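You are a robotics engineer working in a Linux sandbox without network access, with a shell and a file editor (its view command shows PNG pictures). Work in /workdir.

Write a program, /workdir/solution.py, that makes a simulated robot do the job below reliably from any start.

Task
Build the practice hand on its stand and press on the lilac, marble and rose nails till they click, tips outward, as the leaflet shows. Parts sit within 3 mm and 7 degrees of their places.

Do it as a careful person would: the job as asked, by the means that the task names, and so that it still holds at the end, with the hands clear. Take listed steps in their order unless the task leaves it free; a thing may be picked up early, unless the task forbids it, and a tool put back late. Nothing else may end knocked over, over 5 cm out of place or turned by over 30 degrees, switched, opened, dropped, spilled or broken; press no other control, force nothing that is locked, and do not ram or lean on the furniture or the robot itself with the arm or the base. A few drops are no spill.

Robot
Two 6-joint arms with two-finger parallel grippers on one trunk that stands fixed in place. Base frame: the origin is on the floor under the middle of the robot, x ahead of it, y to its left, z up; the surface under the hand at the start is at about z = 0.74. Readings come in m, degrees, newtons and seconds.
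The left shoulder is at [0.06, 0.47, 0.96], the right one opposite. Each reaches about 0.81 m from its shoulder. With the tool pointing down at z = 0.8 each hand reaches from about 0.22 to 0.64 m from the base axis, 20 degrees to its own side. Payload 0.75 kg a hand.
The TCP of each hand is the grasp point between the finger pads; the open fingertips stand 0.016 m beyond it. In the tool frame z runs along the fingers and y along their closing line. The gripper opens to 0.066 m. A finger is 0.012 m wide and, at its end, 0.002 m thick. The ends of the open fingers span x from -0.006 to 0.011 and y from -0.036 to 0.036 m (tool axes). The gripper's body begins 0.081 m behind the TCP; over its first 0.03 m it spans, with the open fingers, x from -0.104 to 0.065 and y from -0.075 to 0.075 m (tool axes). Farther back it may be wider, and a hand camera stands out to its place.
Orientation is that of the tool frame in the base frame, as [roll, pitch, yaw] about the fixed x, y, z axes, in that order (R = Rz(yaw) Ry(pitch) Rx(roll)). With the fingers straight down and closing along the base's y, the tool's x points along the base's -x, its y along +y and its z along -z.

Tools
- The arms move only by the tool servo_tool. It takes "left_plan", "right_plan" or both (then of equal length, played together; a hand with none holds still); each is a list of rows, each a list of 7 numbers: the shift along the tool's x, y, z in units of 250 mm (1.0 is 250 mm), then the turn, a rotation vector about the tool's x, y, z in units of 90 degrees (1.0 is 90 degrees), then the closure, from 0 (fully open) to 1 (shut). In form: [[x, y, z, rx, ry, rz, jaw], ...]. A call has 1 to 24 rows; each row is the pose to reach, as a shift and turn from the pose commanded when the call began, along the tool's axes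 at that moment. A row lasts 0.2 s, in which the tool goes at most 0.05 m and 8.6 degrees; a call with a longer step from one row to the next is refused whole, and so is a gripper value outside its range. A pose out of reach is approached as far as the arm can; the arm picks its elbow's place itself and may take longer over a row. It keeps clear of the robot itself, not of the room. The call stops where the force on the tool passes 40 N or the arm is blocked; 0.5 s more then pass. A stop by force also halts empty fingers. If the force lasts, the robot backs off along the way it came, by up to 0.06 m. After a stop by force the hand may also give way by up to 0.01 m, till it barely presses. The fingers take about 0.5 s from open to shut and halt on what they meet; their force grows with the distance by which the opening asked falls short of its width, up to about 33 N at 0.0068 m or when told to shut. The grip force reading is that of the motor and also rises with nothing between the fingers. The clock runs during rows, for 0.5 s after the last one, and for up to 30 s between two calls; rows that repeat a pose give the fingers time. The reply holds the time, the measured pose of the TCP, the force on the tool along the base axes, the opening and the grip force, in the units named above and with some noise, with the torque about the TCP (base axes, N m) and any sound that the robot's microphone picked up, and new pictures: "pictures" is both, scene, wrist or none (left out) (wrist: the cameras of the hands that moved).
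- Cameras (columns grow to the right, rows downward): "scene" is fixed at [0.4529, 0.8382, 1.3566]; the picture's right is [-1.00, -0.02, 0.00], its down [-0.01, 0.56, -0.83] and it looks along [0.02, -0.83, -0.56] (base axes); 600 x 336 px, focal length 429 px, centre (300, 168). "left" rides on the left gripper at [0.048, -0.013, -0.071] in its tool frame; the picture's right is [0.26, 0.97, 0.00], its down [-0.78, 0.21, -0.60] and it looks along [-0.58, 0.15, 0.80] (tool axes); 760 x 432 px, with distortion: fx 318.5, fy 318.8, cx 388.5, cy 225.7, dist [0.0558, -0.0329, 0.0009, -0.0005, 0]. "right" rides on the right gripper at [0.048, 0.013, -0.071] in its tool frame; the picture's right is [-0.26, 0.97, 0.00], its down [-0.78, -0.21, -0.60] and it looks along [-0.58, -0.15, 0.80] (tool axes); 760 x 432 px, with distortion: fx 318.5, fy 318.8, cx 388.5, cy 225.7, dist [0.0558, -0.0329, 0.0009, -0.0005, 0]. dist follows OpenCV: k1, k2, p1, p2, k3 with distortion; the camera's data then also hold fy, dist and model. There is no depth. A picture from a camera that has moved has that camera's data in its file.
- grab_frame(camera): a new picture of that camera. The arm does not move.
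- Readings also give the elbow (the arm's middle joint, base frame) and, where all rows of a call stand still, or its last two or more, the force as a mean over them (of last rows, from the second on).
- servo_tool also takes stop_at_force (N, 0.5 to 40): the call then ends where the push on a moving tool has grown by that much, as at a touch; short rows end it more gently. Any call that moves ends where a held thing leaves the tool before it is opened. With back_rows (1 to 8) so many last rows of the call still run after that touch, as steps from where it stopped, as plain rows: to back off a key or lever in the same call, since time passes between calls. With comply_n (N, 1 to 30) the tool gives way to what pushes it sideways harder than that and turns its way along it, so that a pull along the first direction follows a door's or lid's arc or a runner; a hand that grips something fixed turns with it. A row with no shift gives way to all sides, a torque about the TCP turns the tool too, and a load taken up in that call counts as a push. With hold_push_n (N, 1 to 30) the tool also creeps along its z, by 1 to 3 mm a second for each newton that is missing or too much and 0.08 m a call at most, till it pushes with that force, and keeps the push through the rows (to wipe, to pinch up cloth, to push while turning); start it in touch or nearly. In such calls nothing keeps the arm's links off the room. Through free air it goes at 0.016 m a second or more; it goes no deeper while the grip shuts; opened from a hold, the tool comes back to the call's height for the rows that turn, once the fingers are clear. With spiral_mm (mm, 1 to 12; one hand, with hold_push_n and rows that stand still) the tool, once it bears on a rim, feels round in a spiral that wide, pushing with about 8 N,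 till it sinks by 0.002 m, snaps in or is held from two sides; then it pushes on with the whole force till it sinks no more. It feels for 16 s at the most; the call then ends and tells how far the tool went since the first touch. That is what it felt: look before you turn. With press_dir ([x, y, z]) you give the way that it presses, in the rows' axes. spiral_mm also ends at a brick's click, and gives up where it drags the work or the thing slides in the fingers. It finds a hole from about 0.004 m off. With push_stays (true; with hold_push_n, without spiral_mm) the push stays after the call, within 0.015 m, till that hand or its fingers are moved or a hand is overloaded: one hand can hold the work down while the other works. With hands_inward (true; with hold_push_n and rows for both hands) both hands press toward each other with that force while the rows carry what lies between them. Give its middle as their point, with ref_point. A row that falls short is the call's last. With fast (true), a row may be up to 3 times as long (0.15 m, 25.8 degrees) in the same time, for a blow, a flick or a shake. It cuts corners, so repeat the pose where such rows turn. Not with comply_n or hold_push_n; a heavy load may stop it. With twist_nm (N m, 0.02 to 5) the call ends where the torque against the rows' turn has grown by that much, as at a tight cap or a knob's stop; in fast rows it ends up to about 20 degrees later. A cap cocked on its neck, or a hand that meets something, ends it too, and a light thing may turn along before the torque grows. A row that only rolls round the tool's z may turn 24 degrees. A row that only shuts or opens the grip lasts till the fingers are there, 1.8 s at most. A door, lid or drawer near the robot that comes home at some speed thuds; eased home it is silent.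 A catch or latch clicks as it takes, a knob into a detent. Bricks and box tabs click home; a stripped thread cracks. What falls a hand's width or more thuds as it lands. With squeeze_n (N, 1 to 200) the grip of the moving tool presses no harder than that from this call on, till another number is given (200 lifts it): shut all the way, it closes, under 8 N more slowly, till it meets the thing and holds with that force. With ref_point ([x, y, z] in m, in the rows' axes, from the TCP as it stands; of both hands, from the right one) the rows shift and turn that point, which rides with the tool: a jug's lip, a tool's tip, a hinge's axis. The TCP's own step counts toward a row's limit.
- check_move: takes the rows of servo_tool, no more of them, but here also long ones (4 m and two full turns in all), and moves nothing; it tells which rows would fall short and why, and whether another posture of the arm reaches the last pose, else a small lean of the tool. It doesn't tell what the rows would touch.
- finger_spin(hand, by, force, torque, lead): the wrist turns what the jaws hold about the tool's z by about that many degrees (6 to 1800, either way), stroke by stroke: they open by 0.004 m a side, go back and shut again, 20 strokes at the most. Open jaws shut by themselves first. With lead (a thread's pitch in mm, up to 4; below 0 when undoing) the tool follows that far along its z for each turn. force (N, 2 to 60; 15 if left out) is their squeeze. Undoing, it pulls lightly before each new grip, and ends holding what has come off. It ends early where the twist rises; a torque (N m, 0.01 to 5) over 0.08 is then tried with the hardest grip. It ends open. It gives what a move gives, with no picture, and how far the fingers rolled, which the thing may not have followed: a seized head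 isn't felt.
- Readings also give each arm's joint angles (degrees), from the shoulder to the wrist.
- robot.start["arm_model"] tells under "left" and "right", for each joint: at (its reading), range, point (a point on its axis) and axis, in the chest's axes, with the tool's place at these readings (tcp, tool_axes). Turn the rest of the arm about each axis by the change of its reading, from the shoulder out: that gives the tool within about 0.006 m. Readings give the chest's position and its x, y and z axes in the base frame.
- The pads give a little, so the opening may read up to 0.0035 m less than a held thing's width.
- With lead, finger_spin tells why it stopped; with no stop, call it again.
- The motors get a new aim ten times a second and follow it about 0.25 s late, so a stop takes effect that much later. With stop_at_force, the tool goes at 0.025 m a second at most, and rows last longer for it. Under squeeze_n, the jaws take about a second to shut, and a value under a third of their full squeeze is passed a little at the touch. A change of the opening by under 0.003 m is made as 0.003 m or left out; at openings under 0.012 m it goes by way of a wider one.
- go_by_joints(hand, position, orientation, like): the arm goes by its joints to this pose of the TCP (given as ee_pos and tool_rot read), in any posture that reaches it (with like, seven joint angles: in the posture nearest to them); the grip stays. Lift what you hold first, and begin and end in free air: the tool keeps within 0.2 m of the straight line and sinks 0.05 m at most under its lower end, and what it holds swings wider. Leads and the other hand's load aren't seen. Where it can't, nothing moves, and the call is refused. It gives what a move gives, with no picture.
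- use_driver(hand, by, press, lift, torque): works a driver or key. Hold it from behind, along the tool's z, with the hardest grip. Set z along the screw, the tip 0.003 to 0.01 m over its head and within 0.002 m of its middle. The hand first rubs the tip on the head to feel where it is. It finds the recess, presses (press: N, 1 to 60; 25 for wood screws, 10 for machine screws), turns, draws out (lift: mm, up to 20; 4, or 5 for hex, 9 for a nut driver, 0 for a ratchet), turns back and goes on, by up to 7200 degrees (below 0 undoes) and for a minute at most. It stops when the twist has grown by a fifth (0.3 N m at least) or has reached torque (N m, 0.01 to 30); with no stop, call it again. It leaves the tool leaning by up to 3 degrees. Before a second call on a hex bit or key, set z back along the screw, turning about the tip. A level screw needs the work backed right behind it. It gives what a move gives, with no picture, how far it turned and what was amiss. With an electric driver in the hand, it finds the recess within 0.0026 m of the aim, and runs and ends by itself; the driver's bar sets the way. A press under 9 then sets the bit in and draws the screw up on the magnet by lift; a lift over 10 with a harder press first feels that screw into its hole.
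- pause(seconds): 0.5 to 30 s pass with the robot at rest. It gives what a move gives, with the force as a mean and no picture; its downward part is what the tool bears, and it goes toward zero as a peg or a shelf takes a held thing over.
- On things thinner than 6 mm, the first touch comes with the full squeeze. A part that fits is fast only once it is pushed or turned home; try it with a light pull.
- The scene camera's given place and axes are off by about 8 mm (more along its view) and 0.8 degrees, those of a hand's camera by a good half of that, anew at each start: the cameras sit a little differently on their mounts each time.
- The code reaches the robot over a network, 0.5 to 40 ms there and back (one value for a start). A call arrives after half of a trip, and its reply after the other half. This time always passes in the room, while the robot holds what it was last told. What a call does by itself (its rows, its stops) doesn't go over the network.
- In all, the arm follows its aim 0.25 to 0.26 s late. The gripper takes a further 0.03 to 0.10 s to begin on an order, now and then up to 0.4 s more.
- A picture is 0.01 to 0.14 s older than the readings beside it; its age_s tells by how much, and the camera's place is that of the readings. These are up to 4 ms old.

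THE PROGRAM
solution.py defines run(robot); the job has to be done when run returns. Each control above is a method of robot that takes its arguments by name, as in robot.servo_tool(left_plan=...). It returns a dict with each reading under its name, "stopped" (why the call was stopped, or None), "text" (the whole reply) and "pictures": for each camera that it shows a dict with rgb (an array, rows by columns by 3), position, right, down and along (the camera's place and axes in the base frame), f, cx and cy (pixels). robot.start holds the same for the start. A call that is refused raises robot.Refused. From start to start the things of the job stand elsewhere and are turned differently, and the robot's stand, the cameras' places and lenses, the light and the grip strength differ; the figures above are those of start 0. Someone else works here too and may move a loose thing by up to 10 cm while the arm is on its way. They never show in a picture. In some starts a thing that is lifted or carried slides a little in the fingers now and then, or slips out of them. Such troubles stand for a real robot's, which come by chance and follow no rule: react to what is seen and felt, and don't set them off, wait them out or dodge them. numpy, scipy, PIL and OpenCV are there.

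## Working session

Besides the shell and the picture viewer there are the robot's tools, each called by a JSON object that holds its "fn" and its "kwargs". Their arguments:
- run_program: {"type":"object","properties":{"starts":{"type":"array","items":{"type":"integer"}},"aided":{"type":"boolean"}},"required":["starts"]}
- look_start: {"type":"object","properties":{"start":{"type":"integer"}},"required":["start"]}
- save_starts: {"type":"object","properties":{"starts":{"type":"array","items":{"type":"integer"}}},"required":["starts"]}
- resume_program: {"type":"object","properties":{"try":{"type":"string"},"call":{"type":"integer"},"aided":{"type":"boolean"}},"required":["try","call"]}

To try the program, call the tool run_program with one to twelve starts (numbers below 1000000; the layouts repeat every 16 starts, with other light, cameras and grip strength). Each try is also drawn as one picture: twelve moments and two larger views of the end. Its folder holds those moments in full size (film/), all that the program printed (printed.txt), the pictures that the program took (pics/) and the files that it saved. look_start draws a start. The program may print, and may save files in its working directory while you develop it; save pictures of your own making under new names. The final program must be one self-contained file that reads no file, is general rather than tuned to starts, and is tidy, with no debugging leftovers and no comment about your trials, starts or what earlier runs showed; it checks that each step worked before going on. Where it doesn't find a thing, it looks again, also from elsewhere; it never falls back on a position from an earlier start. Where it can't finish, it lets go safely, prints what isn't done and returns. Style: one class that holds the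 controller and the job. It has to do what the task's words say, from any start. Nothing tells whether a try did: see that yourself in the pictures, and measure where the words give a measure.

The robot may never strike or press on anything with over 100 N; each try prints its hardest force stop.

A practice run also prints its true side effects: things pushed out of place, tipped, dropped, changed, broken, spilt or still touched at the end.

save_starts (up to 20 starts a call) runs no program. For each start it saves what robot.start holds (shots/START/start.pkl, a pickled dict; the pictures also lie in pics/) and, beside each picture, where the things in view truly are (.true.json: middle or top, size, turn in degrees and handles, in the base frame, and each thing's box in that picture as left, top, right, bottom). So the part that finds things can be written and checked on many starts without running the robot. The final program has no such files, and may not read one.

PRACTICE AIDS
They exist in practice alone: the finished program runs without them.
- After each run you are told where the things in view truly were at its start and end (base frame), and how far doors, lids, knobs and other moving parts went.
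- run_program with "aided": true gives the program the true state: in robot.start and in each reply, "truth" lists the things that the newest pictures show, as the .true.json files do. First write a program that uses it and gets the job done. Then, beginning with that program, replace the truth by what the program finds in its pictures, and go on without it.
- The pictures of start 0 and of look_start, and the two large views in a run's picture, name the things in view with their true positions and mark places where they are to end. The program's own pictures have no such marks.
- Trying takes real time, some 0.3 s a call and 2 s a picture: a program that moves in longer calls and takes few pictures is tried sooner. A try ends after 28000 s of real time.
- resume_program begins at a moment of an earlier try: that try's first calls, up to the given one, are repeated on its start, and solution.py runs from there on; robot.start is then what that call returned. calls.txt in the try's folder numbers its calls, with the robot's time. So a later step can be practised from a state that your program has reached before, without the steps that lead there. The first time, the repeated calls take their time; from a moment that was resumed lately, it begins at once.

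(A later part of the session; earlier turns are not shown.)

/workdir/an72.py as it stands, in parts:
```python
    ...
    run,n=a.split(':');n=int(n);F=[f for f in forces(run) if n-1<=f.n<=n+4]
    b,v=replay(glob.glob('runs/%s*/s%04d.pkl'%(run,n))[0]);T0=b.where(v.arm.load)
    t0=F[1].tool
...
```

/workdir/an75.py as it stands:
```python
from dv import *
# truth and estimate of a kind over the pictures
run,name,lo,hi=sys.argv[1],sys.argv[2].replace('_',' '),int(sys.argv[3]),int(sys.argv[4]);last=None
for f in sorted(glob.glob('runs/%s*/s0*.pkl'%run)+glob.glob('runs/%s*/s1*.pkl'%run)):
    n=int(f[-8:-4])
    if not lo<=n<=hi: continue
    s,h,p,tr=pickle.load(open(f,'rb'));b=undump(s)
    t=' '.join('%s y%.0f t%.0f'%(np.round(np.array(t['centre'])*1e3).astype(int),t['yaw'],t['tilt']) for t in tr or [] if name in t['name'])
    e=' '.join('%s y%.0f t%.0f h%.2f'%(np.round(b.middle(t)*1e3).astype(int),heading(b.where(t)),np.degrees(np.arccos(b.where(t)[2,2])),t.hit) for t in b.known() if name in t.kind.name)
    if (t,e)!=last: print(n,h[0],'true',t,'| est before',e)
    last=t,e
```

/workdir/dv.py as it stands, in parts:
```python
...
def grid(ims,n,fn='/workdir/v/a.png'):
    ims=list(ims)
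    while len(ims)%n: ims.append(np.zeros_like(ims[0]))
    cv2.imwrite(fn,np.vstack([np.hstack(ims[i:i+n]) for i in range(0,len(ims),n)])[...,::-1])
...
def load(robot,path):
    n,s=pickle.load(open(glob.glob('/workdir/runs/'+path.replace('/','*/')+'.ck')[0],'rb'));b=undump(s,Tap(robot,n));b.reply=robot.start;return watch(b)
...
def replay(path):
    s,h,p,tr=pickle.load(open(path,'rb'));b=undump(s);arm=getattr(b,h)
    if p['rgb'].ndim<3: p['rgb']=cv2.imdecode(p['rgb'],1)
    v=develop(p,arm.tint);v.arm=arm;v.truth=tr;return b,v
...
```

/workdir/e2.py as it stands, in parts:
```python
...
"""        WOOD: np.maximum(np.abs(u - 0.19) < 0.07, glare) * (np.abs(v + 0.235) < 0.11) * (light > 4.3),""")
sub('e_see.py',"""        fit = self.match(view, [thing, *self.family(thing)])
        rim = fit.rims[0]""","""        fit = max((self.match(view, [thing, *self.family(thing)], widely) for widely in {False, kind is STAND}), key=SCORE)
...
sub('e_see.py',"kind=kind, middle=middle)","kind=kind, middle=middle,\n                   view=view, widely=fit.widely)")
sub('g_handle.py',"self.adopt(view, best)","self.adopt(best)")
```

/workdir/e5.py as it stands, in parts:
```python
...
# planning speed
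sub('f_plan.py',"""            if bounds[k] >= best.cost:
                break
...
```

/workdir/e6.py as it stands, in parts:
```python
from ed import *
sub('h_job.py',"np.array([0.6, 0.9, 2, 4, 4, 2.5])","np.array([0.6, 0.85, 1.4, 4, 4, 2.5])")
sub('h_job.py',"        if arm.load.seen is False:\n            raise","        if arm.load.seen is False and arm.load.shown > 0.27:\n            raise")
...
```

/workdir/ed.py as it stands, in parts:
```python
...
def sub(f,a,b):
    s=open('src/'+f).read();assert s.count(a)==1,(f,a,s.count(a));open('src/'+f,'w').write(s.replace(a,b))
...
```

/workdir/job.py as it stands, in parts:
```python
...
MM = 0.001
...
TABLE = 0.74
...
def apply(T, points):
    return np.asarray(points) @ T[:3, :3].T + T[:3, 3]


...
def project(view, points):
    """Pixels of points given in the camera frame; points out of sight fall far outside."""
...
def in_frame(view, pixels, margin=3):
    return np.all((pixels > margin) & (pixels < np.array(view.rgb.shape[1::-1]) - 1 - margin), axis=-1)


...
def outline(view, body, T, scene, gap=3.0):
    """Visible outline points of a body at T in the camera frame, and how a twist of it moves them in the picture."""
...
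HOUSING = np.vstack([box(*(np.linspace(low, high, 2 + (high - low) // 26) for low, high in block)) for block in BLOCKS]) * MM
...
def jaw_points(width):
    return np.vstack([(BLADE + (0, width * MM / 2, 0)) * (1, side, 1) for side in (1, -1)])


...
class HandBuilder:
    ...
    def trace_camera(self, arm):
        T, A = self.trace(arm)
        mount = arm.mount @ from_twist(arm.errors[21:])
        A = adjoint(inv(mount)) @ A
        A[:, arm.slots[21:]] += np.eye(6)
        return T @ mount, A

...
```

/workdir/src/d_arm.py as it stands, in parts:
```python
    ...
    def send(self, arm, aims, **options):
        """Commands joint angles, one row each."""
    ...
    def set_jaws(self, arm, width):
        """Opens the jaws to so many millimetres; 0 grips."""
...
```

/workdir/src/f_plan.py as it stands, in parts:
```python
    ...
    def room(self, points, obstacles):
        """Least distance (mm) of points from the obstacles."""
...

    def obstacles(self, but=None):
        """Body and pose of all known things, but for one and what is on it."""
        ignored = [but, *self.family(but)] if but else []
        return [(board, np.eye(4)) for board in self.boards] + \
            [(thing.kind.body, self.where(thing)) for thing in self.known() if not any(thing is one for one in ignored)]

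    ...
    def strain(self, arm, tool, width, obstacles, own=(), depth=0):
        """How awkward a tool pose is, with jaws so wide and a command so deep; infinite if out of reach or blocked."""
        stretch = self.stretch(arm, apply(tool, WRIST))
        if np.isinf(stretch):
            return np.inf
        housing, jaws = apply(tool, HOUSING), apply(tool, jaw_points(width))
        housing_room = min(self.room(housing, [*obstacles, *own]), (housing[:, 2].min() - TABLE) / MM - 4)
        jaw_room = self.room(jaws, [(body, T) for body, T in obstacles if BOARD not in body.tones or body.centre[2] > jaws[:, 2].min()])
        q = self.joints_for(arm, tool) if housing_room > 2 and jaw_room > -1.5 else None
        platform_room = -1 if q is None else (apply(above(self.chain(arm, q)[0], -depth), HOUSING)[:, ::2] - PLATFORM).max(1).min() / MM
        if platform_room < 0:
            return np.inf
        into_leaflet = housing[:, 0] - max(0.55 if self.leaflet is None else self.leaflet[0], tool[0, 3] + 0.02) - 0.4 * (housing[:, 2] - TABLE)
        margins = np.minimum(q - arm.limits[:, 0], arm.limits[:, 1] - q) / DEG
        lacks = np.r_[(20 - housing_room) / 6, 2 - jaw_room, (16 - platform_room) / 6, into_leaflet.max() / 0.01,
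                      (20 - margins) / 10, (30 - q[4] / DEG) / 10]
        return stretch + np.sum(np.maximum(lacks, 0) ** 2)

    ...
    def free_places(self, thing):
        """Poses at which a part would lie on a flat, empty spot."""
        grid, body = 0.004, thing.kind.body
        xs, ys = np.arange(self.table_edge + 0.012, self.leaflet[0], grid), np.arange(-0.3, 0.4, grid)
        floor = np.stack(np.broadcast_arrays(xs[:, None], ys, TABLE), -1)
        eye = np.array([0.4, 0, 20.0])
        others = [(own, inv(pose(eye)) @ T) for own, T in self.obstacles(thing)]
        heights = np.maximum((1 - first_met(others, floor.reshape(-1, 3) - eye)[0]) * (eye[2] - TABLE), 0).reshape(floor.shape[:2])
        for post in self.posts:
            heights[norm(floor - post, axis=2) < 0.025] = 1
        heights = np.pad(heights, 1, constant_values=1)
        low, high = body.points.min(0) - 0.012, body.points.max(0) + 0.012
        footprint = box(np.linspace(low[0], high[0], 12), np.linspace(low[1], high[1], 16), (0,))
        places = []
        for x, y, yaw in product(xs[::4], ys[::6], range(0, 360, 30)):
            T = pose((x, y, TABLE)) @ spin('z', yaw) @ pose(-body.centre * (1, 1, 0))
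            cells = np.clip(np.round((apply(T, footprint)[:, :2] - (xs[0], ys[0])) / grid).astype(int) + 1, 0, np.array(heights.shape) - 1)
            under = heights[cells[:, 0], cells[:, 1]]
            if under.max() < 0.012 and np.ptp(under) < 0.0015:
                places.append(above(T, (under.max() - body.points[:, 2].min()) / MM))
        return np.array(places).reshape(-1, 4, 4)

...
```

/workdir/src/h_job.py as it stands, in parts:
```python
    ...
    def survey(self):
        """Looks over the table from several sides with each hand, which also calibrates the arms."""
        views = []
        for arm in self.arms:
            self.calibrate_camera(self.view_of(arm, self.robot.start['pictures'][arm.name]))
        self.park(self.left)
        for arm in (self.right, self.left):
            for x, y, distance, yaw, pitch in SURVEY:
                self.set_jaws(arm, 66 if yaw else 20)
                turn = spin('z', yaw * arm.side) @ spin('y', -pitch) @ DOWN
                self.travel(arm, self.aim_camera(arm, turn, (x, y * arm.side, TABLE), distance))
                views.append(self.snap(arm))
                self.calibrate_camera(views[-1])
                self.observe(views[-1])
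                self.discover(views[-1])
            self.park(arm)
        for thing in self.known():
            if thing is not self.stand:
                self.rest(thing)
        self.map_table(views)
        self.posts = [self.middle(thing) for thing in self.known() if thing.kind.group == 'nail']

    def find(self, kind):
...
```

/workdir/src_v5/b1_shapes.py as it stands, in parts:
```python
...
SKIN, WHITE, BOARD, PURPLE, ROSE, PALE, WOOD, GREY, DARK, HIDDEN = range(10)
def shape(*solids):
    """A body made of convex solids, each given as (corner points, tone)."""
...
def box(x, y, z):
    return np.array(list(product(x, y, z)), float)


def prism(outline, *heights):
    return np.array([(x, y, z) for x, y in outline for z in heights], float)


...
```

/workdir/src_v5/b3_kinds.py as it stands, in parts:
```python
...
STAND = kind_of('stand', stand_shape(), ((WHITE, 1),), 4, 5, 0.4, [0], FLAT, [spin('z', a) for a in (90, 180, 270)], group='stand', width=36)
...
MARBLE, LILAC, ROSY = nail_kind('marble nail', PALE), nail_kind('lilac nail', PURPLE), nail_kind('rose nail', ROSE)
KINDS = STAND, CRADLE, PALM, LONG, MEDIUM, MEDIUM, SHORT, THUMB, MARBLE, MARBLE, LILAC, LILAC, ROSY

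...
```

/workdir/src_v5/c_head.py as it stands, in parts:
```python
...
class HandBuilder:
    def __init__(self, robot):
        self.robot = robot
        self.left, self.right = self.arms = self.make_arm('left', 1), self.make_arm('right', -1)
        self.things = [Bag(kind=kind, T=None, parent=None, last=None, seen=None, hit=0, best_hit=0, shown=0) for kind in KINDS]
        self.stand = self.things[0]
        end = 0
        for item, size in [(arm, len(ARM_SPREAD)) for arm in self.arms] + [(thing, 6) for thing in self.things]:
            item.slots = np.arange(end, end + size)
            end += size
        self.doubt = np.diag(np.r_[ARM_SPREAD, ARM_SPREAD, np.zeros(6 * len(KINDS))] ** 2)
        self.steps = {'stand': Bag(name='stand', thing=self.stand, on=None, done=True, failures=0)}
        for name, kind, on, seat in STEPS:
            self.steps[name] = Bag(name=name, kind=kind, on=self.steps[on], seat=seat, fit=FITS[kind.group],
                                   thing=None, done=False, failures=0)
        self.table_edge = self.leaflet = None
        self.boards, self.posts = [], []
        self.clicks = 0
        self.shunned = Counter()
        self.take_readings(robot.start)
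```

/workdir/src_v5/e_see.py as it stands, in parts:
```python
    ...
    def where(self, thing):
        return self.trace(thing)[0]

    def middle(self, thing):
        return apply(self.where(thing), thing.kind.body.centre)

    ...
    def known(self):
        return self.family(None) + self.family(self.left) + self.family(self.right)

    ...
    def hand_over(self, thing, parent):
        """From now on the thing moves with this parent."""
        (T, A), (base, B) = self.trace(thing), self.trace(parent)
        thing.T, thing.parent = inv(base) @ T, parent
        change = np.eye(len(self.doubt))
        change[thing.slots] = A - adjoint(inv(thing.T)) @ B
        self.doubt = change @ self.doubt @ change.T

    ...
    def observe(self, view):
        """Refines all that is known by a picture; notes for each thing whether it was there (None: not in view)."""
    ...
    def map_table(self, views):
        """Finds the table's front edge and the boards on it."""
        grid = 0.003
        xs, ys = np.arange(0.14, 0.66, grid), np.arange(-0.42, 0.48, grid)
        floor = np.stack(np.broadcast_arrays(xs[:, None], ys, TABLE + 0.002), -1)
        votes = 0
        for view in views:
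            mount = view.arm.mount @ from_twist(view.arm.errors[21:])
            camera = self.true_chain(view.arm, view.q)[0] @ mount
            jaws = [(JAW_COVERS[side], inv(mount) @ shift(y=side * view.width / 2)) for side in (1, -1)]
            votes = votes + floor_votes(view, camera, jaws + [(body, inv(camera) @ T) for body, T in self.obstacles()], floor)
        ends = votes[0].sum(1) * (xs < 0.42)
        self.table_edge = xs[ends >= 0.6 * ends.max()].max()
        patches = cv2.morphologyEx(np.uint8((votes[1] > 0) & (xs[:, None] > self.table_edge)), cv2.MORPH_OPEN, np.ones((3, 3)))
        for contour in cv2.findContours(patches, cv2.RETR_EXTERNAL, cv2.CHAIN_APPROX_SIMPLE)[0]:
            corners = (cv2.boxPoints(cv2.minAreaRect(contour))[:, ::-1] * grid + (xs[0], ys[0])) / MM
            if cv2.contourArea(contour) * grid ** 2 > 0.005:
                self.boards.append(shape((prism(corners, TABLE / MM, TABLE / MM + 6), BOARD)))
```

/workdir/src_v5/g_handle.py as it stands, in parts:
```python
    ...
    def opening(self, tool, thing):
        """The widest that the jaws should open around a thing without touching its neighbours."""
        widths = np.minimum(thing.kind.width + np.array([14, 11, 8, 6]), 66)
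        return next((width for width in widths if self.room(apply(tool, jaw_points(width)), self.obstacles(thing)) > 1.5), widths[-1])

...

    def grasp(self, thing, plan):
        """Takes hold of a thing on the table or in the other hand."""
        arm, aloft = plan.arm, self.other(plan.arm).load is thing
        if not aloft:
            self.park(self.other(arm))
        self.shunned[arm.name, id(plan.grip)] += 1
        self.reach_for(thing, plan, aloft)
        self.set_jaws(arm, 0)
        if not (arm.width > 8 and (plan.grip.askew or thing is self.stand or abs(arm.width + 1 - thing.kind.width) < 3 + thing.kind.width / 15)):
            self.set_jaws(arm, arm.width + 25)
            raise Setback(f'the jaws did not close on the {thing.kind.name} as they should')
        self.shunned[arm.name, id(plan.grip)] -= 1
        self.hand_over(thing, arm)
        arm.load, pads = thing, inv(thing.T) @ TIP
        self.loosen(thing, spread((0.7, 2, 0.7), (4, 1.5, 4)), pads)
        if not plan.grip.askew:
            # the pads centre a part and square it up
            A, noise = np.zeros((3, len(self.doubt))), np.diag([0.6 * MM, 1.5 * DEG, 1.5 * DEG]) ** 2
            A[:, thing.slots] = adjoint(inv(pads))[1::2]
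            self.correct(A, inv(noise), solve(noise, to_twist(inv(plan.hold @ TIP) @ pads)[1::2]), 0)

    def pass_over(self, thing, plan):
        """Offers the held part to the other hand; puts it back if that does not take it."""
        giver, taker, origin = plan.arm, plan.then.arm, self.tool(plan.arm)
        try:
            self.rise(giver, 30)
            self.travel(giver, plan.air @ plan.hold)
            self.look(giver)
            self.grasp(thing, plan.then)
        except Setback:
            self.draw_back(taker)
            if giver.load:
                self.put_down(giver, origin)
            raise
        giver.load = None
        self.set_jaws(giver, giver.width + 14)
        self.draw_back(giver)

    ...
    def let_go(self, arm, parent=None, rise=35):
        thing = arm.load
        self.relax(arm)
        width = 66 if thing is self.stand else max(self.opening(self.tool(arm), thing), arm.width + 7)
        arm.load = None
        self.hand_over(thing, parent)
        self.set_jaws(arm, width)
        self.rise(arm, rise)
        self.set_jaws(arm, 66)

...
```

View /workdir/v/a.png

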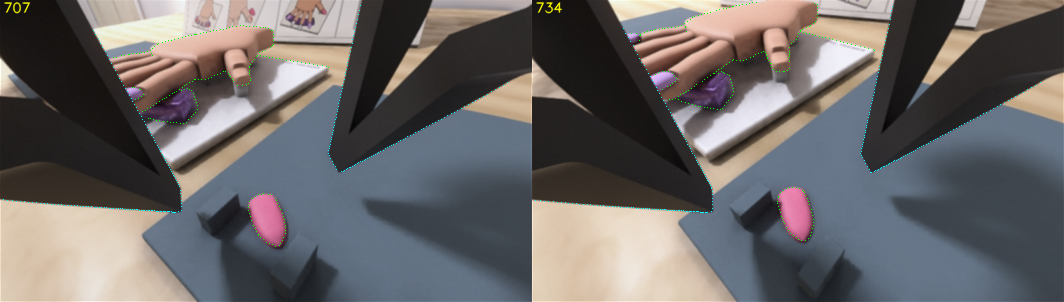

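```bash
cd /workdir && grep -H "slipped out" runs/*/log.txt | sed 's/runs.//; s/.log.txt//' | awk '{$3="";print}' | cut -c1-90; ls -d runs/0[3-5]*/ | wc -l; sed -n 150,256p src/b2_pictures.py
```

```text
037_start15: 541  !! in lay_on the marble nail slipped out
041_start51: 43  !! in present the cradle bar slipped out
041_start53: 635  !! in put_down the marble nail slipped out
041_start58: 79  !! in present the palm slipped out
041_start58: 471  !! in present the marble nail slipped out
053_start64: 42  !! in present the cradle bar slipped out
053_start68: 106  !! in put_down the palm slipped out
053_start70: 107  !! in present the palm slipped out
053_start73: 612  !! in present the rose nail slipped out
053_start73: 640  !! in put_down the rose nail slipped out
55
    """The offset of the edge near where it is expected, and a weight from 0 to 1 for there being one."""
    weight = fit * np.exp(-0.5 * ((offset - expected[:, None]) / width) ** 2)
    total = weight.sum(1)
    return (weight * offset).sum(1) / np.maximum(total, 1e-9), total / (total + 0.12)


def search(view, bodies, covers, doubt):
    """Samples twists of the bodies widely for those at which their outlines best enclose their tones."""
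    rims = [outline(view, body, T, bodies + covers, 6) for body, T in bodies]
    variances, axes = np.linalg.eigh(doubt)
    root = axes * np.sqrt(np.maximum(variances, 0))
    moves = np.vstack([rim.moves @ root[6 * k:6 * k + 6] for k, rim in enumerate(rims)])
    main = np.linalg.svd(moves.reshape(-1, len(doubt)), full_matrices=False)[2][:6].T
    pixels, normal, tones = (np.concatenate([getattr(rim, name) for rim in rims]) for name in ('pixels', 'normal', 'tone'))
    maps = {tone: cv2.GaussianBlur(view.maps[tone], (0, 0), 2) for tone in set(tones) & set(view.maps)}
    dice = np.random.default_rng(0)
    draws = dice.normal(0, 1.5, (4000, 6))
    for _ in range(5):
        at = pixels + np.einsum('nik,dk->dni', moves @ main, draws, optimize=True)
        contrast = sum((sample(member, (at - 4 * normal)[:, tones == tone]) - sample(member, (at + 4 * normal)[:, tones == tone])).sum(1)
                       for tone, member in maps.items())
        best = draws[np.argsort(0.003 * np.sum(draws ** 2, 1) - contrast / len(tones))[:30]]
        draws = np.vstack([best, dice.choice(best, 800) + dice.multivariate_normal(np.zeros(6), 0.25 * np.cov(best.T), 800)])
    return (root @ main @ best[0]).reshape(-1, 6)


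def align(view, bodies, covers, doubt, widely=False):
    """Fits (body, pose) pairs, whose twists have the joint covariance doubt, to the edges in a picture."""
    count = len(bodies)
    twists, reach = (search(view, bodies, covers, doubt), np.full(count, 10)) if widely else (np.zeros((count, 6)), None)
    for _ in range(6):
        placed = [(body, T @ from_twist(twist)) for (body, T), twist in zip(bodies, twists)]
        rims = [outline(view, body, T, placed + covers) for body, T in placed]
        if reach is None:
            blocks = [doubt[6 * k:6 * k + 6, 6 * k:6 * k + 6] for k in range(count)]
            reach = np.array([np.sqrt(np.max(np.sum(rim.J @ block * rim.J, 1), initial=0)) for rim, block in zip(rims, blocks)])
            reach = np.clip(2 * reach + 2, 5, 40)
        edges = [find_edges(view, rim, int(far)) if len(rim.J) else None for rim, far in zip(rims, reach)]
        start, noises = twists.copy(), [shape_noise(rim) for rim in rims]
        for share in (0.5, 0.35, 0.25, 0.18):
            H, pull, hits = np.zeros((6 * count, 6 * count)), np.zeros((count, 6)), np.zeros(count)
            for k, rim in enumerate(rims):
                if edges[k]:
                    width = max(reach[k] * share, 0.9)
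                    offset, weight = nearest_edge(*edges[k], rim.J @ (twists[k] - start[k]), width)
                    weighted = solve(noises[k] + np.diag((1.5 * width) ** 2 / (weight + 1e-6)), rim.J).T
                    H[6 * k:6 * k + 6, 6 * k:6 * k + 6] = weighted @ rim.J
                    pull[k], hits[k] = weighted @ (offset + rim.J @ start[k]), weight.mean()
            twists = (doubt @ solve(np.eye(6 * count) + H @ doubt, pull.ravel())).reshape(-1, 6)
        if reach.max() <= 4:
            break
        reach = np.maximum(reach * 0.5, 4)
    score = np.average(hits, weights=[len(rim.J) ** 0.5 + 1e-6 for rim in rims])
    return Bag(twists=twists, H=H, pull=pull.ravel(), hits=hits, rims=rims, score=score)


def stencil(body, tone, yaw, grid, cells):
    """A body seen from above on a grid: +1 where it has the tone, and as much below 0 in a band around that."""
    mask = np.zeros((2 * cells + 1,) * 2, np.uint8)
    for corners in (c for c, own in zip(body.corners, body.tones) if own == tone):
        hull = cv2.convexHull((apply(spin('z', yaw), corners - body.centre)[:, :2] / grid + cells).astype(np.float32))
        cv2.fillConvexPoly(mask, np.round(hull * 8).astype(np.int32), 1, shift=3)
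    mask = cv2.erode(mask, np.ones((2, 2), np.uint8)) if mask.sum() > 60 else mask
    band = cv2.dilate(mask, np.ones((9, 9), np.uint8)) - cv2.dilate(mask, np.ones((3, 3), np.uint8))
    return (mask / mask.sum() - band / band.sum()).astype(np.float32)


def candidates(view, camera, scene, kind, most, leaflet):
    """Poses on the table at which a picture looks like a thing of this kind, leaving out what the scene explains."""
    body, grid = kind.body, kind.grid * MM
    height = TABLE + kind.lies[0] * MM
    xs, ys = np.arange(0.2, 0.78, grid), np.arange(-0.52, 0.52, grid)
    rays = apply(inv(camera), np.stack(np.broadcast_arrays(xs[None], ys[:, None], height + body.centre[2]), -1))
    pixels = project(view, rays)
    free = in_frame(view, pixels) & (norm(rays, axis=2) < 0.5)
    if leaflet is not None:
        free &= (xs[None] < leaflet[0] + 0.03) | (np.abs(ys[:, None] - leaflet[1]) > 0.26)
    depth, met = first_met(scene, rays[free])
    free[free] = depth > 0.995
    layers = [(tone, share, ((sample(view.maps[tone], pixels) - 0.5) * free).astype(np.float32)) for tone, share in kind.tones]
    rows, columns = np.nonzero(cv2.blur(layers[0][2], (5, 5)) > 0.25)
    if not len(rows):
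        return []
    cells = int(body.radius / grid) + 5
    y0, x0 = max(rows.min() - cells, 0), max(columns.min() - cells, 0)
    window = np.s_[y0:rows.max() + cells, x0:columns.max() + cells]
    yaws = np.arange(0, 360, kind.yaw_step)
    scores = np.array([sum(share * cv2.filter2D(layer[window], -1, stencil(body, tone, yaw, grid, cells),
                                                borderType=cv2.BORDER_CONSTANT) for tone, share, layer in layers) for yaw in yaws])
    best, found = scores.max(0), []
    while len(found) < most and best.max() > kind.likeness:
        row, column = np.unravel_index(best.argmax(), best.shape)
        T = pose((xs[x0 + column], ys[y0 + row], height)) @ spin('z', yaws[scores[:, row, column].argmax()])
        found.append(T @ pose(-body.centre * (1, 1, 0)))
        cv2.circle(best, (int(column), int(row)), int(0.7 * body.radius / grid), 0, -1)
    return found


def floor_votes(view, camera, scene, floor):
    """Where on a grid a picture shows the table top ending towards the robot, and where a board (+) or none (-)."""
    rays = apply(inv(camera), floor)
    pixels = project(view, rays)
    free = in_frame(view, pixels)
    free[free] = np.isinf(first_met(scene, rays[free])[0])
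    log = np.log(sample(view.rgb, pixels) + 8)
    ends = np.roll(sample(view.maps[WOOD], pixels), -1, 0) * (norm(log - np.roll(log, 2, 0), axis=2) > 0.2)
    return np.array([ends * cv2.erode(free.astype(np.uint8), np.ones((7, 5), np.uint8)), free * (sample(view.maps[BOARD], pixels) - 0.3)])
```

```bash
cd /workdir && python3 an75.py 041_start53 marble 625 680 | cut -c1-150 | head -8; python3 an75.py 041_start58 marble 465 520 | cut -c1-150| head -8;  python3 an75.py 037_start15 marble 535 600 | cut -c1-150| head -6; python3 an75.py 053_start67 marble 449 520 | cut -c1-170| head -12; sed -n 1,148p src/b2_pictures.py
```

```text
626 l true [377 100 868] y-136 t6 [338   5 747] y-98 t90 | est before [358  36 781] y-78 t1 h0.01 [379 102 869] y-135 t6 h0.51
628 l true [377 101 883] y-136 t6 [338   5 747] y-98 t90 | est before [358  36 781] y-78 t1 h0.00 [379 103 884] y-135 t6 h0.44
630 l true [361  79 798] y-95 t1 [338   5 747] y-98 t90 | est before [358  36 781] y-78 t1 h0.00 [363  81 798] y-95 t2 h0.27
632 l true [363  77 787] y-95 t1 [338   5 747] y-98 t90 | est before [358  36 781] y-78 t1 h0.05 [364  79 788] y-95 t1 h0.56
639 l true [348  96 742] y-51 t174 [335   6 747] y-103 t90 | est before [358  36 781] y-78 t1 h0.01
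644 l true [348  96 742] y-51 t174 [335   6 747] y-103 t90 | est before [358  36 781] y-79 t1 h0.01 [349  97 759] y127 t0 h0.76
646 l true [348  96 742] y-51 t174 [335   6 747] y-103 t90 | est before [358  36 781] y-79 t1 h0.00 [350  98 750] y129 t1 h0.79
650 l true [348  96 742] y-51 t174 [335   6 747] y-103 t90 | est before [358  36 781] y-79 t1 h0.00 [350  98 749] y129 t1 h0.78
470 l true [303  55 776] y-89 t12 [299  65 752] y-160 t1 | est before [327  62 781] y-83 t1 h0.81 [300  67 752] y-164 t1 h0.84
475 l true [303  52 777] y-87 t12 [291 -52 742] y13 t174 | est before [327  62 781] y-83 t1 h0.81
477 l true [303  52 777] y-87 t12 [291 -52 742] y13 t174 | est before [320  89 781] y-100 t1 h0.00 [303  52 770] y-91 t1 h0.87
479 l true [303  52 777] y-87 t12 [291 -52 742] y13 t174 | est before [320  89 781] y-97 t2 h0.02 [305  54 776] y-89 t1 h0.79
488 l true [303  53 790] y-88 t11 [291 -52 742] y13 t174 | est before [319  89 781] y-97 t2 h0.02 [303  54 791] y-87 t2 h0.81
490 l true [351 124 802] y-119 t11 [291 -52 742] y13 t174 | est before [319  89 781] y-97 t2 h0.02 [351 126 803] y-115 t3 h0.79
492 l true [352 122 793] y-118 t10 [291 -52 742] y13 t174 | est before [319  89 781] y-97 t2 h0.00 [352 125 794] y-114 t3 h0.80
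502 l true [399 103 791] y-137 t10 [291 -52 742] y13 t174 | est before [320  89 781] y-97 t2 h0.09 [358 127 784] y-116 t3 h0.75
450 l true [366  52 780] y-78 t0 [375  96 785] y-94 t2 | est before [365  49 779] y-78 t1 h0.79 [373  94 784] y-94 t1 h0.85
454 l true [366  52 780] y-78 t0 [111 322   2] y76 t0 | est before [365  49 779] y-77 t1 h0.80 [373  94 781] y-94 t0 h0.84
456 l true [366  52 780] y-78 t0 [111 322   2] y76 t0 | est before [365  49 779] y-78 t1 h0.84 [373  94 781] y-94 t0 h0.00
458 l true [366  52 780] y-78 t0 [111 322   2] y76 t0 | est before [363  50 779] y-78 t1 h0.88 [372  94 781] y-94 t0 h0.00
460 l true [366  52 780] y-78 t0 [111 322   2] y76 t0 | est before [363  50 779] y-78 t1 h0.88
462 l true [366  52 780] y-78 t0 [111 322   2] y76 t0 | est before [363  50 780] y-79 t1 h0.85
464 l true [366  52 780] y-78 t0 [111 322   2] y76 t0 | est before [363  50 780] y-79 t1 h0.87
466 l true [366  52 780] y-78 t0 [111 322   2] y76 t0 | est before [364  50 780] y-79 t1 h0.87
468 l true [366  52 780] y-78 t0 [111 322   2] y76 t0 | est before [364  50 780] y-79 t1 h0.85
470 l true [366  52 780] y-78 t0 [111 322   2] y76 t0 | est before [364  50 780] y-79 t1 h0.84
512 l true [366  52 780] y-78 t0 [111 322   2] y76 t0 | est before [364  50 780] y-79 t1 h0.88 [598 124 761] y10 t5 h0.59
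515 l true [366  52 780] y-78 t0 [111 322   2] y76 t0 | est before [364  50 780] y-79 t1 h0.88
# ---------------------------------------------------------------- pictures

SHAPE_ERROR = 0.15 * MM


def project(view, points):
    """Pixels of points given in the camera frame; points out of sight fall far outside."""
    z = np.maximum(points[..., 2], 1e-4)
    x, y = points[..., 0] / z, points[..., 1] / z
    near = x * x + y * y < 2.5
    r = np.minimum(x * x + y * y, 2.5)
    k1, k2, p1, p2 = view.dist[:4]
    gain = 1 + k1 * r + k2 * r * r
    u = x * gain + near * (2 * p1 * x * y + p2 * (r + 2 * x * x))
    v = y * gain + near * (2 * p2 * x * y + p1 * (r + 2 * y * y))
    return np.stack([u, v], -1) * view.focal + view.centre


def sample(image, pixels):
    pixels = np.clip(pixels, -99, 9999).astype(np.float32)
    return cv2.remap(image, pixels[..., 0], pixels[..., 1], cv2.INTER_LINEAR, borderMode=cv2.BORDER_REPLICATE)


def in_frame(view, pixels, margin=3):
    return np.all((pixels > margin) & (pixels < np.array(view.rgb.shape[1::-1]) - 1 - margin), axis=-1)


def colours(rgb):
    """Logarithmic brightness, red against green and blue against green."""
    log = np.log(cv2.GaussianBlur(rgb.astype(np.float32), (0, 0), 1.0) + 8)
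    return log.mean(2), log[..., 0] - log[..., 1], log[..., 2] - log[..., 1]


def camera_tint(rgb):
    """The camera's colour cast, judged by the wooden table top."""
    light, u, v = colours(rgb)
    wood = (u - v > 0.25) & (u + v < 0.05) & (light > 4.3) & (rgb.max(2) < 245)
    if wood.mean() < 0.03:
        return 0.0, 0.0
    return np.clip([np.median(u[wood]) - 0.19, np.median(v[wood]) + 0.235], -0.08, 0.08).tolist()


def develop(picture, tint):
    """A picture with its lens data and, for each tone, a map of where it shows."""
    light, u, v = colours(picture['rgb'])
    u, v = u - tint[0], v - tint[1]
    rgb = cv2.GaussianBlur(picture['rgb'].astype(np.float32), (0, 0), 0.7)
    warm = expit((0.07 - v + u) / 0.025)
    glare = np.clip((rgb[..., 0] - 246) / 6, 0, 1)
    skin = expit((u + 1.05 * v - 0.02) / 0.02) * expit((u - 0.14) / 0.02) * expit(-v / 0.03) * expit((light - 3.7) / 0.12)
    maps = {
        # where red is overexposed, skin looks like wood
        SKIN: np.maximum(skin, 0.45 * glare * expit((-0.1 - v) / 0.02)),
        WHITE: expit((v + 0.10) / 0.025) * expit((0.15 - u) / 0.025) * warm * expit((light - 4.45) / 0.12),
        BOARD: expit((v - u - 0.07) / 0.03) * expit((0.03 - u) / 0.02),
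        PURPLE: expit((u + v - 0.26) / 0.06) * expit((v - 0.5 * u - 0.02) / 0.04) * expit((u - 0.06) / 0.03),
        ROSE: expit((u + v - 0.42) / 0.06) * expit((0.5 * u - v) / 0.04),
        PALE: np.clip((0.35 - np.hypot(1.4 * u, v)) / 0.2, 0, 1) * warm * expit((light - 4.0) / 0.15),
        WOOD: np.maximum(np.abs(u - 0.19) < 0.07, glare) * (np.abs(v + 0.235) < 0.11) * (light > 4.3),
    }
    # in tinted shade, a tone still stands out from its surroundings in some grade, where it is plausible at all
    grades = {SKIN: (u, skin), WHITE: (np.clip(v, -0.3, 0.02) * warm, expit((v + 0.17) / 0.02) * expit((light - 4.6) / 0.1))}
    return Bag(rgb=rgb, maps=maps, grades=grades, glare=glare,
               focal=np.array([picture['f'], picture.get('fy', picture['f'])]),
               centre=np.array([picture['cx'], picture['cy']]), dist=np.asarray(picture.get('dist', np.zeros(5))))


def outline(view, body, T, scene, gap=3.0):
    """Visible outline points of a body at T in the camera frame, and how a twist of it moves them in the picture."""
    eye = inv(T)[:3, 3]
    facing = np.einsum('efk,ek->ef', body.normals, eye - body.edges[:, 0]) > 0
    rim = (facing[:, 0] != facing[:, 1]) & (body.tones[body.owner] != HIDDEN)
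    ends, owner = body.edges[rim], body.owner[rim]
    seen = apply(T, ends)
    length = norm(np.diff(seen[..., :2] / np.maximum(seen[..., 2:], 0.03), axis=1)[:, 0], axis=1) * view.focal[0]
    total = np.r_[0, np.cumsum(np.minimum(length, 1500))]
    at = np.arange(gap / 2, total[-1], gap)
    e = np.searchsorted(total, at, side='right') - 1
    along = ends[e, 1] - ends[e, 0]
    points = ends[e, 0] + along * ((at - total[e]) / np.diff(total)[e])[:, None]
    out = np.cross(along, points - eye)
    out *= (np.sign(np.sum(out * (points - body.middles[owner[e]]), 1)) / norm(out, axis=1))[:, None]
    rays, tone = apply(T, points + 0.25 * MM * out), body.tones[owner[e]]
    pixels = project(view, apply(T, points))
    keep = np.isinf(first_met([(body, T)], rays)[0])
    whole = max(keep.sum(), 1)
    depth, behind = first_met(scene, rays)
    blends = (behind == tone) | (behind == HIDDEN) | (tone == PALE) & np.isin(behind, (WHITE, GREY))
    keep = in_frame(view, pixels) & (rays[:, 2] > 0.02) & ~blends & ((depth - 1) * norm(rays, axis=1) > -1.5 * MM)
    points, along, rays, pixels, tone = (a[keep] for a in (points, along, rays, pixels, tone))
    moves = np.stack([project(view, apply(T, points + 1e-6 * axis)) - pixels for axis in np.eye(3)], 2) / 1e-6
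    tangent = np.einsum('nik,nk->ni', moves, along)
    normal = tangent[:, ::-1] * [1, -1] / np.maximum(norm(tangent, axis=1), 1e-9)[:, None]
    normal *= np.sign(np.sum(normal * (project(view, rays) - pixels), 1))[:, None]
    moves = np.concatenate([moves, np.cross(points[:, None], moves)], 2)
    return Bag(points=points, pixels=pixels, normal=normal, tone=tone, shown=len(points) / whole,
               moves=moves, J=np.einsum('nik,ni->nk', moves, normal))


def shape_noise(rim):
    """How a model's errors and a picture's blur shift neighbouring outline points alike (square pixels)."""
    scale = norm(rim.J[:, :3], axis=1) * SHAPE_ERROR
    return np.outer(scale, scale) * np.exp(-0.5 * cdist(rim.points, rim.points, 'sqeuclidean') / 0.012 ** 2) + 0.25 ** 2


def find_edges(view, rim, reach):
    """For each outline point the edges met along its normal: offsets in pixels and how well each fits its tone."""
    steps = np.arange(-reach - 4, reach + 5)
    line = rim.pixels[:, None] + steps[None, :, None] * rim.normal[:, None]
    side = rim.normal[:, None, ::-1] * [1.3, -1.3]
    rgb = (sample(view.rgb, line - side) + sample(view.rgb, line) + sample(view.rgb, line + side)) / 3
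    n = len(steps)

    def window(a, start):
        return sum(a[:, 4 + k:n - 4 + k] for k in range(start, start + 3)) / 3

    def sides(image, rows):
        values = sample(image, line[rows])
        return (window(values, -4) + window(values, -3)) / 2, (window(values, 1) + window(values, 2)) / 2

    fit, unclear = np.zeros((2, len(line), n - 8))
    light = np.log(rgb.mean(2) + 8)
    darker = window(light, 1) - window(light, -3)
    for tone in np.unique(rim.tone):
        rows = rim.tone == tone
        if tone in view.maps:
            (inside, outside), glare = sides(view.maps[tone], rows), sides(view.glare, rows)
            fit[rows] = np.clip(1.4 * (inside - outside), 0, 1) ** 2
            if tone != WHITE:
                unclear[rows] = np.maximum(inside, glare[0]) * np.maximum(glare[0], glare[1] * outside / 0.45).clip(0, 1)
            if tone in view.grades:
                grade, plausible = (sides(image, rows) for image in view.grades[tone])
                fit[rows] = np.maximum(fit[rows], plausible[0] * np.clip((grade[0] - grade[1]) / 0.16, 0, 1) ** 2)
        elif tone == DARK:
            fit[rows] = np.clip(darker[rows] / 0.5, 0, 1) ** 2 * expit((window(light[rows], 1) - 4.25) / 0.06)
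        else:
            fit[rows] = np.clip(darker[rows] / 0.15, 0, 1) ** 2
    change = rgb[:, 2:] - rgb[:, :-2]
    hue = np.outer(rim.tone == SKIN, (4, -8, 4)) + np.outer(rim.tone == PALE, (3, 0, -3))
    slope = np.hypot(norm(change, axis=2), np.einsum('nsk,nk->ns', change, hue))
    before, peak, after = slope[:, 2:-4], slope[:, 3:-3], slope[:, 4:-2]
    offset = steps[4:-4] + np.clip(0.5 * (before - after) / np.minimum(before - 2 * peak + after, -1e-6), -0.5, 0.5)
    strongest = cv2.dilate(peak, np.ones((1, 7), np.uint8))
    fit = np.maximum(fit, 0.6 * unclear * np.clip((peak - 4) / 10, 0, 1))
    fit *= (peak >= before) & (peak > after) & in_frame(view, line[:, 4:-4], 2)
    return offset, fit * (peak / np.maximum(strongest, 1e-6)) ** 2 * peak / (peak + 8)
```

```bash
cd /workdir && cat > an77.py <<'E'
from dv import *
# crops about things by truth: an77.py name half scale RUN:n,n
name=sys.argv[1];h=int(sys.argv[2]);sc=float(sys.argv[3]);ims=[]
for a in sys.argv[4:]:
    run,ns=a.split(':')
    for n in ns.split(','):
        s,hand,p,tr=pickle.load(open(glob.glob('runs/%s*/s%04d.pkl'%(run,int(n)))[0],'rb'));rgb=cv2.imdecode(p['rgb'],1) if p['rgb'].ndim<3 else p['rgb']
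        b,v=replay(glob.glob('runs/%s*/s%04d.pkl'%(run,int(n)))[0]);cam=b.trace_camera(v.arm)[0]
        for t in tr:
            if name in t['name'] and t['tilt']>60:
                c=project(v,apply(inv(cam),t['centre']))
                if not in_frame(v,c,0): continue
                x,y=np.clip(c,[h,h],[760-h,432-h]).astype(int);im=np.ascontiguousarray(cv2.resize(rgb[y-h:y+h,x-h:x+h],None,fx=sc,fy=sc,interpolation=cv2.INTER_CUBIC)[::-1,::-1])
                cv2.putText(im,'%s:%s t%d'%(run[-2:],n,t['tilt']),(3,12),0,.45,(255,255,0),1,cv2.LINE_AA);ims.append(im)
grid(ims,5)
E
ls runs/041_start58 | grep '^s0[45]' | tr '\n' ' '; python3 an77.py nail 40 3.5 041_start53:639,644,646,650 041_start58:475,477,479
```

```text
s0414.pkl s0418.pkl s0420.pkl s0435.pkl s0437.pkl s0439.pkl s0444.pkl s0446.pkl s0448.pkl s0450.pkl s0453.pkl s0455.pkl s0470.pkl s0475.pkl s0477.pkl s0479.pkl s0488.pkl s0490.pkl s0492.pkl s0502.pkl s0504.pkl s0506.pkl s0508.pkl s0510.pkl s0512.pkl s0514.pkl s0529.pkl s0531.pkl s0533.pkl s0541.pkl s0543.pkl s0545.pkl s0547.pkl s0549.pkl s0552.pkl s0554.pkl s0556.pkl s0558.pkl s0560.pkl s0562.pkl s0564.pkl s0566.pkl s0570.pkl s0573.pkl s0576.pkl s0579.pkl s0582.pkl s0584.pkl s0586.pkl s0588.pkl s0590.pkl s0592.pkl s0594.pkl s0597.pkl s0599.pkl 
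```

View /workdir/v/a.png

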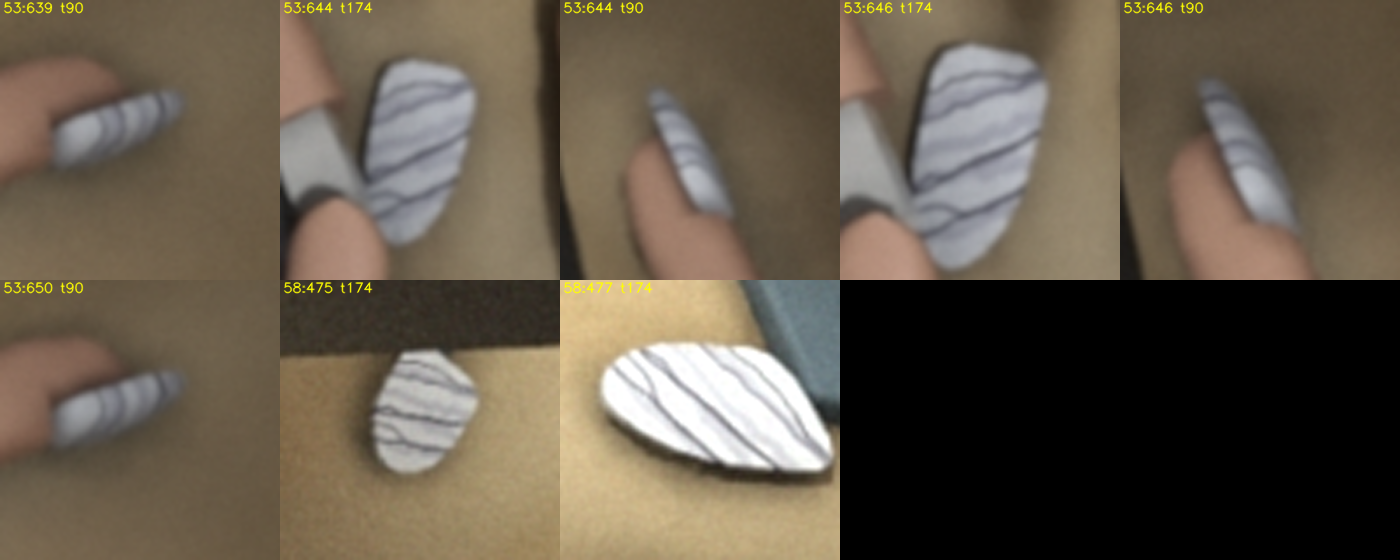

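```bash
cd /workdir && sed -n 1,50p src/b1_shapes.py && python3 - <<'E'
from ed import *
# eased release
sub('g_handle.py','''        arm.load = None
        self.hand_over(thing, parent)
        self.set_jaws(arm, width)
''','''        self.ease_grip(arm)
        arm.load = None
        self.hand_over(thing, parent)
        self.set_jaws(arm, width)
''')
sub('g_handle.py','''        giver.load = None
        self.set_jaws(giver''','''        self.ease_grip(giver)
        giver.load = None
        self.set_jaws(giver''')
s=open('src/d_arm.py').read().rstrip('\n')+'''

    def ease_grip(self, arm):
        """Slackens the squeeze, as the pads would flick a light part away if they opened from a hard grip."""
        self.send(arm, [arm.aim] * 4, squeeze_n=2)
''';open('src/d_arm.py','w').write(s)
# jaw room without the board underneath; posts
sub('f_plan.py','''        housing, jaws = apply(tool, HOUSING), apply(tool, jaw_points(width))
''','''        housing, jaw_room = apply(tool, HOUSING), self.jaw_room(tool, width, obstacles)
''')
sub('f_plan.py','''        jaw_room = self.room(jaws, [(body, T) for body, T in obstacles if BOARD not in body.tones or body.centre[2] > jaws[:, 2].min()])
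''','')
sub('f_plan.py','''    def obstacles(self, but=None):''','''    def jaw_room(self, tool, width, obstacles):
        """The room for jaws so wide, which may come down on a board."""
        jaws = apply(tool, jaw_points(width))
        return self.room(jaws, [(body, T) for body, T in obstacles if BOARD not in body.tones or body.centre[2] > jaws[:, 2].min()])

    def obstacles(self, but=None):''')
sub('f_plan.py','''        return [(board, np.eye(4)) for board in self.boards] + \\
            [(thing''','''        return self.fixtures + [(thing''')
sub('f_plan.py','''        for post in self.posts:
            heights[norm(floor - post, axis=2) < 0.025] = 1
''','')
sub('g_handle.py','''self.room(apply(tool, jaw_points(width)), self.obstacles(thing)) > 1.5)''','''self.jaw_room(tool, width, self.obstacles(thing)) > 1.5)''')
sub('e_see.py','''self.boards.append(shape((prism(corners, TABLE / MM, TABLE / MM + 6), BOARD)))''','''self.fixtures.append((shape((prism(corners, TABLE / MM, TABLE / MM + 6), BOARD)), np.eye(4)))''')
sub('c_head.py','self.boards, self.posts = [], []','self.fixtures = []')
sub('h_job.py','''        self.posts = [self.middle(thing) for thing in self.known() if thing.kind.group == 'nail']
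''','')
sub('g_handle.py','''        self.hand_over(thing, arm)
        arm.load, pads''','''        if self.on_post(thing):
            self.fixtures.append((POST, self.where(thing)))
        self.hand_over(thing, arm)
        arm.load, pads''')
sub('g_handle.py','''    def grasp(self, thing, plan):''','''    def on_post(self, thing):
        return thing.kind.group == 'nail' and thing.parent is None and abs(thing.T[2, 3] - TABLE - 0.018) < 0.004

    def grasp(self, thing, plan):''')
sub('b3_kinds.py','''KINDS = STAND''','''POST = shape((box((-4, 4), (-8, 8), (-12, 0)), GREY))
KINDS = STAND''')
E
cat >> dv.py <<'E'
_undump=undump
def undump(s,robot=None):
    b=_undump(s,robot)
    if 'fixtures' not in b.__dict__: b.fixtures=[(x,np.eye(4)) for x in b.boards]
    return b
E
./build.sh; cat > an78.py <<'E'
from dv import *
ims=[]
b0,_=replay('runs/053_start65/s0029.pkl')
for n in (707,734):
    b,v=replay('runs/053_start65/s%04d.pkl'%n);b.observe(v);cam=b.trace_camera(v.arm)[0]
    im=np.clip(v.rgb,0,255).astype(np.uint8);sc=3;x0,y0=300,30;im=cv2.resize(im[y0:y0+160,x0:x0+220],None,fx=sc,fy=sc,interpolation=cv2.INTER_CUBIC)
    for t in b0.known():
        if t.kind.group=='nail':
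            T=inv(cam)@b0.where(t);r=outline(v,POST,T,[],1)
            for q in np.round((r.pixels-[x0,y0]+.5)*sc-.5).astype(int): cv2.circle(im,tuple(map(int,q)),1,(255,255,0),-1)
    ims.append(im[::-1,::-1])
grid(ims,2)
E
python3 an78.py
```

```text
# ---------------------------------------------------------------- shapes (mm)

SKIN, WHITE, BOARD, PURPLE, ROSE, PALE, WOOD, GREY, DARK, HIDDEN = range(10)


def shape(*solids):
    """A body made of convex solids, each given as (corner points, tone)."""
    planes, first, edges, normals, owner, corners = [], [], [], [], [], []
    for k, (points, _) in enumerate(solids):
        points = np.asarray(points, float)
        hull = ConvexHull(points)
        faces, face = np.unique(hull.equations.round(5), axis=0, return_inverse=True)
        face = face.ravel()
        for a, (triangle, others) in enumerate(zip(hull.simplices, hull.neighbors)):
            for j, b in enumerate(others):
                if a < b and face[a] != face[b]:
                    edges.append(points[np.delete(triangle, j)] * MM)
                    normals.append(faces[[face[a], face[b]], :3])
                    owner.append(k)
        first.append(sum(map(len, planes)))
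        planes.append(faces * [1, 1, 1, MM])
        corners.append(points[hull.vertices] * MM)
    points = np.vstack(corners)
    centre = (points.min(0) + points.max(0)) / 2
    return Bag(planes=np.vstack(planes), first=np.array(first), edges=np.array(edges), normals=np.array(normals),
               owner=np.array(owner), corners=corners, middles=np.array([c.mean(0) for c in corners]),
               tones=np.array([tone for _, tone in solids]), points=points, centre=centre,
               radius=norm(points - centre, axis=1).max())


def box(x, y, z):
    return np.array(list(product(x, y, z)), float)


def prism(outline, *heights):
    return np.array([(x, y, z) for x, y in outline for z in heights], float)


def peg(x, y, half_x, half_y, low, high, chamfer, depth=None):
    return np.vstack([box((-half_x, half_x), (-half_y, half_y), (low, high - (depth or chamfer))),
                      box((chamfer - half_x, half_x - chamfer), (chamfer - half_y, half_y - chamfer), (high,))]) + (x, y, 0)


def stand_shape():
    post = [(58 + 6.2 * np.cos(a), -6.5 + 6.2 * np.sin(a)) for a in np.arange(12) * np.pi / 6]
    return shape((peg(0, 0, 90, 100, 8.1, 10, 1.8), WHITE), (box((-90, 90), (-100, 100), (0, 8.1)), HIDDEN),
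                 (peg(-10, 26.6, 23.9, 38.9, 10, 24, 1.8), WHITE), (prism(post, 10, 27), WHITE),
                 (peg(-10, 21, 7, 18, 24, 38, 2, 3.3), GREY), *[(peg(x, -70.2, 4, 4, 10, 17.8, 1.6, 2.4), GREY) for x in (-40, 20)])

Traceback (most recent call last):
  File "/workdir/an78.py", line 3, in <module>
    b0,_=replay('runs/053_start65/s0029.pkl')
         ~~~~~~^^^^^^^^^^^^^^^^^^^^^^^^^^^^^^
  File "/workdir/dv.py", line 112, in replay
    s,h,p,tr=pickle.load(open(path,'rb'));b=undump(s);arm=getattr(b,h)
                         ~~~~^^^^^^^^^^^
FileNotFoundError: [Errno 2] No such file or directory: 'runs/053_start65/s0029.pkl'
```

View /workdir/v/a.png

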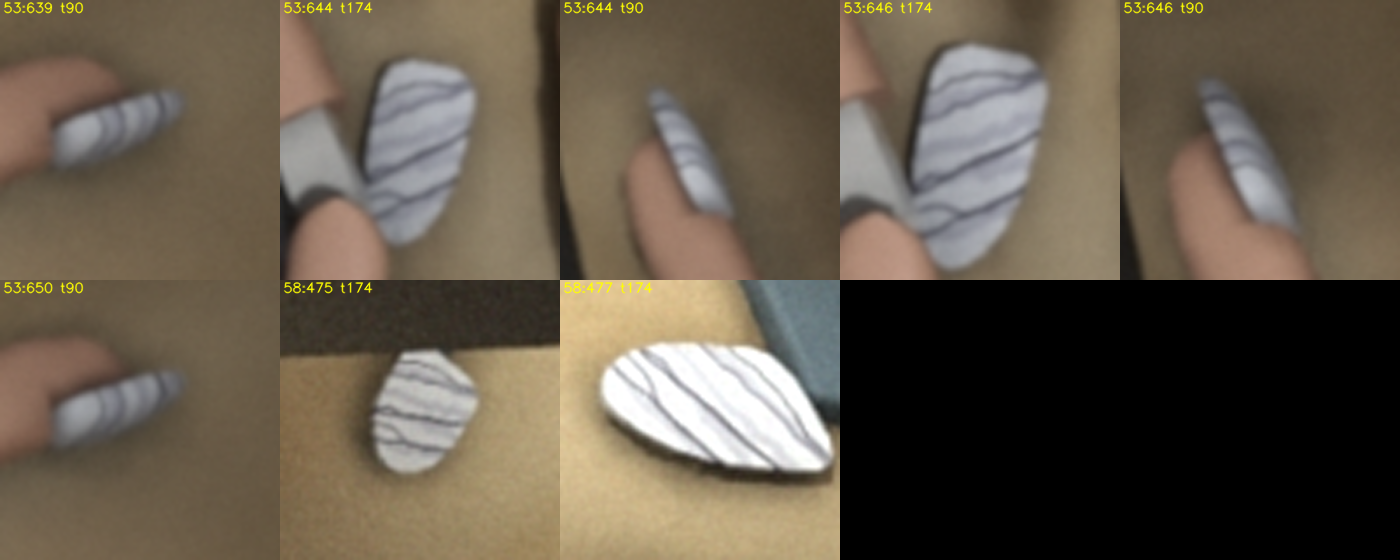

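```bash
cd /workdir && sed -i "s#b0,_=replay('runs/053_start65/s0029.pkl')#b0=undump(pickle.load(open('runs/053_start65/middle_nail.ck','rb'))[1])#" an78.py && python3 an78.py
```

```text
(no output)
```

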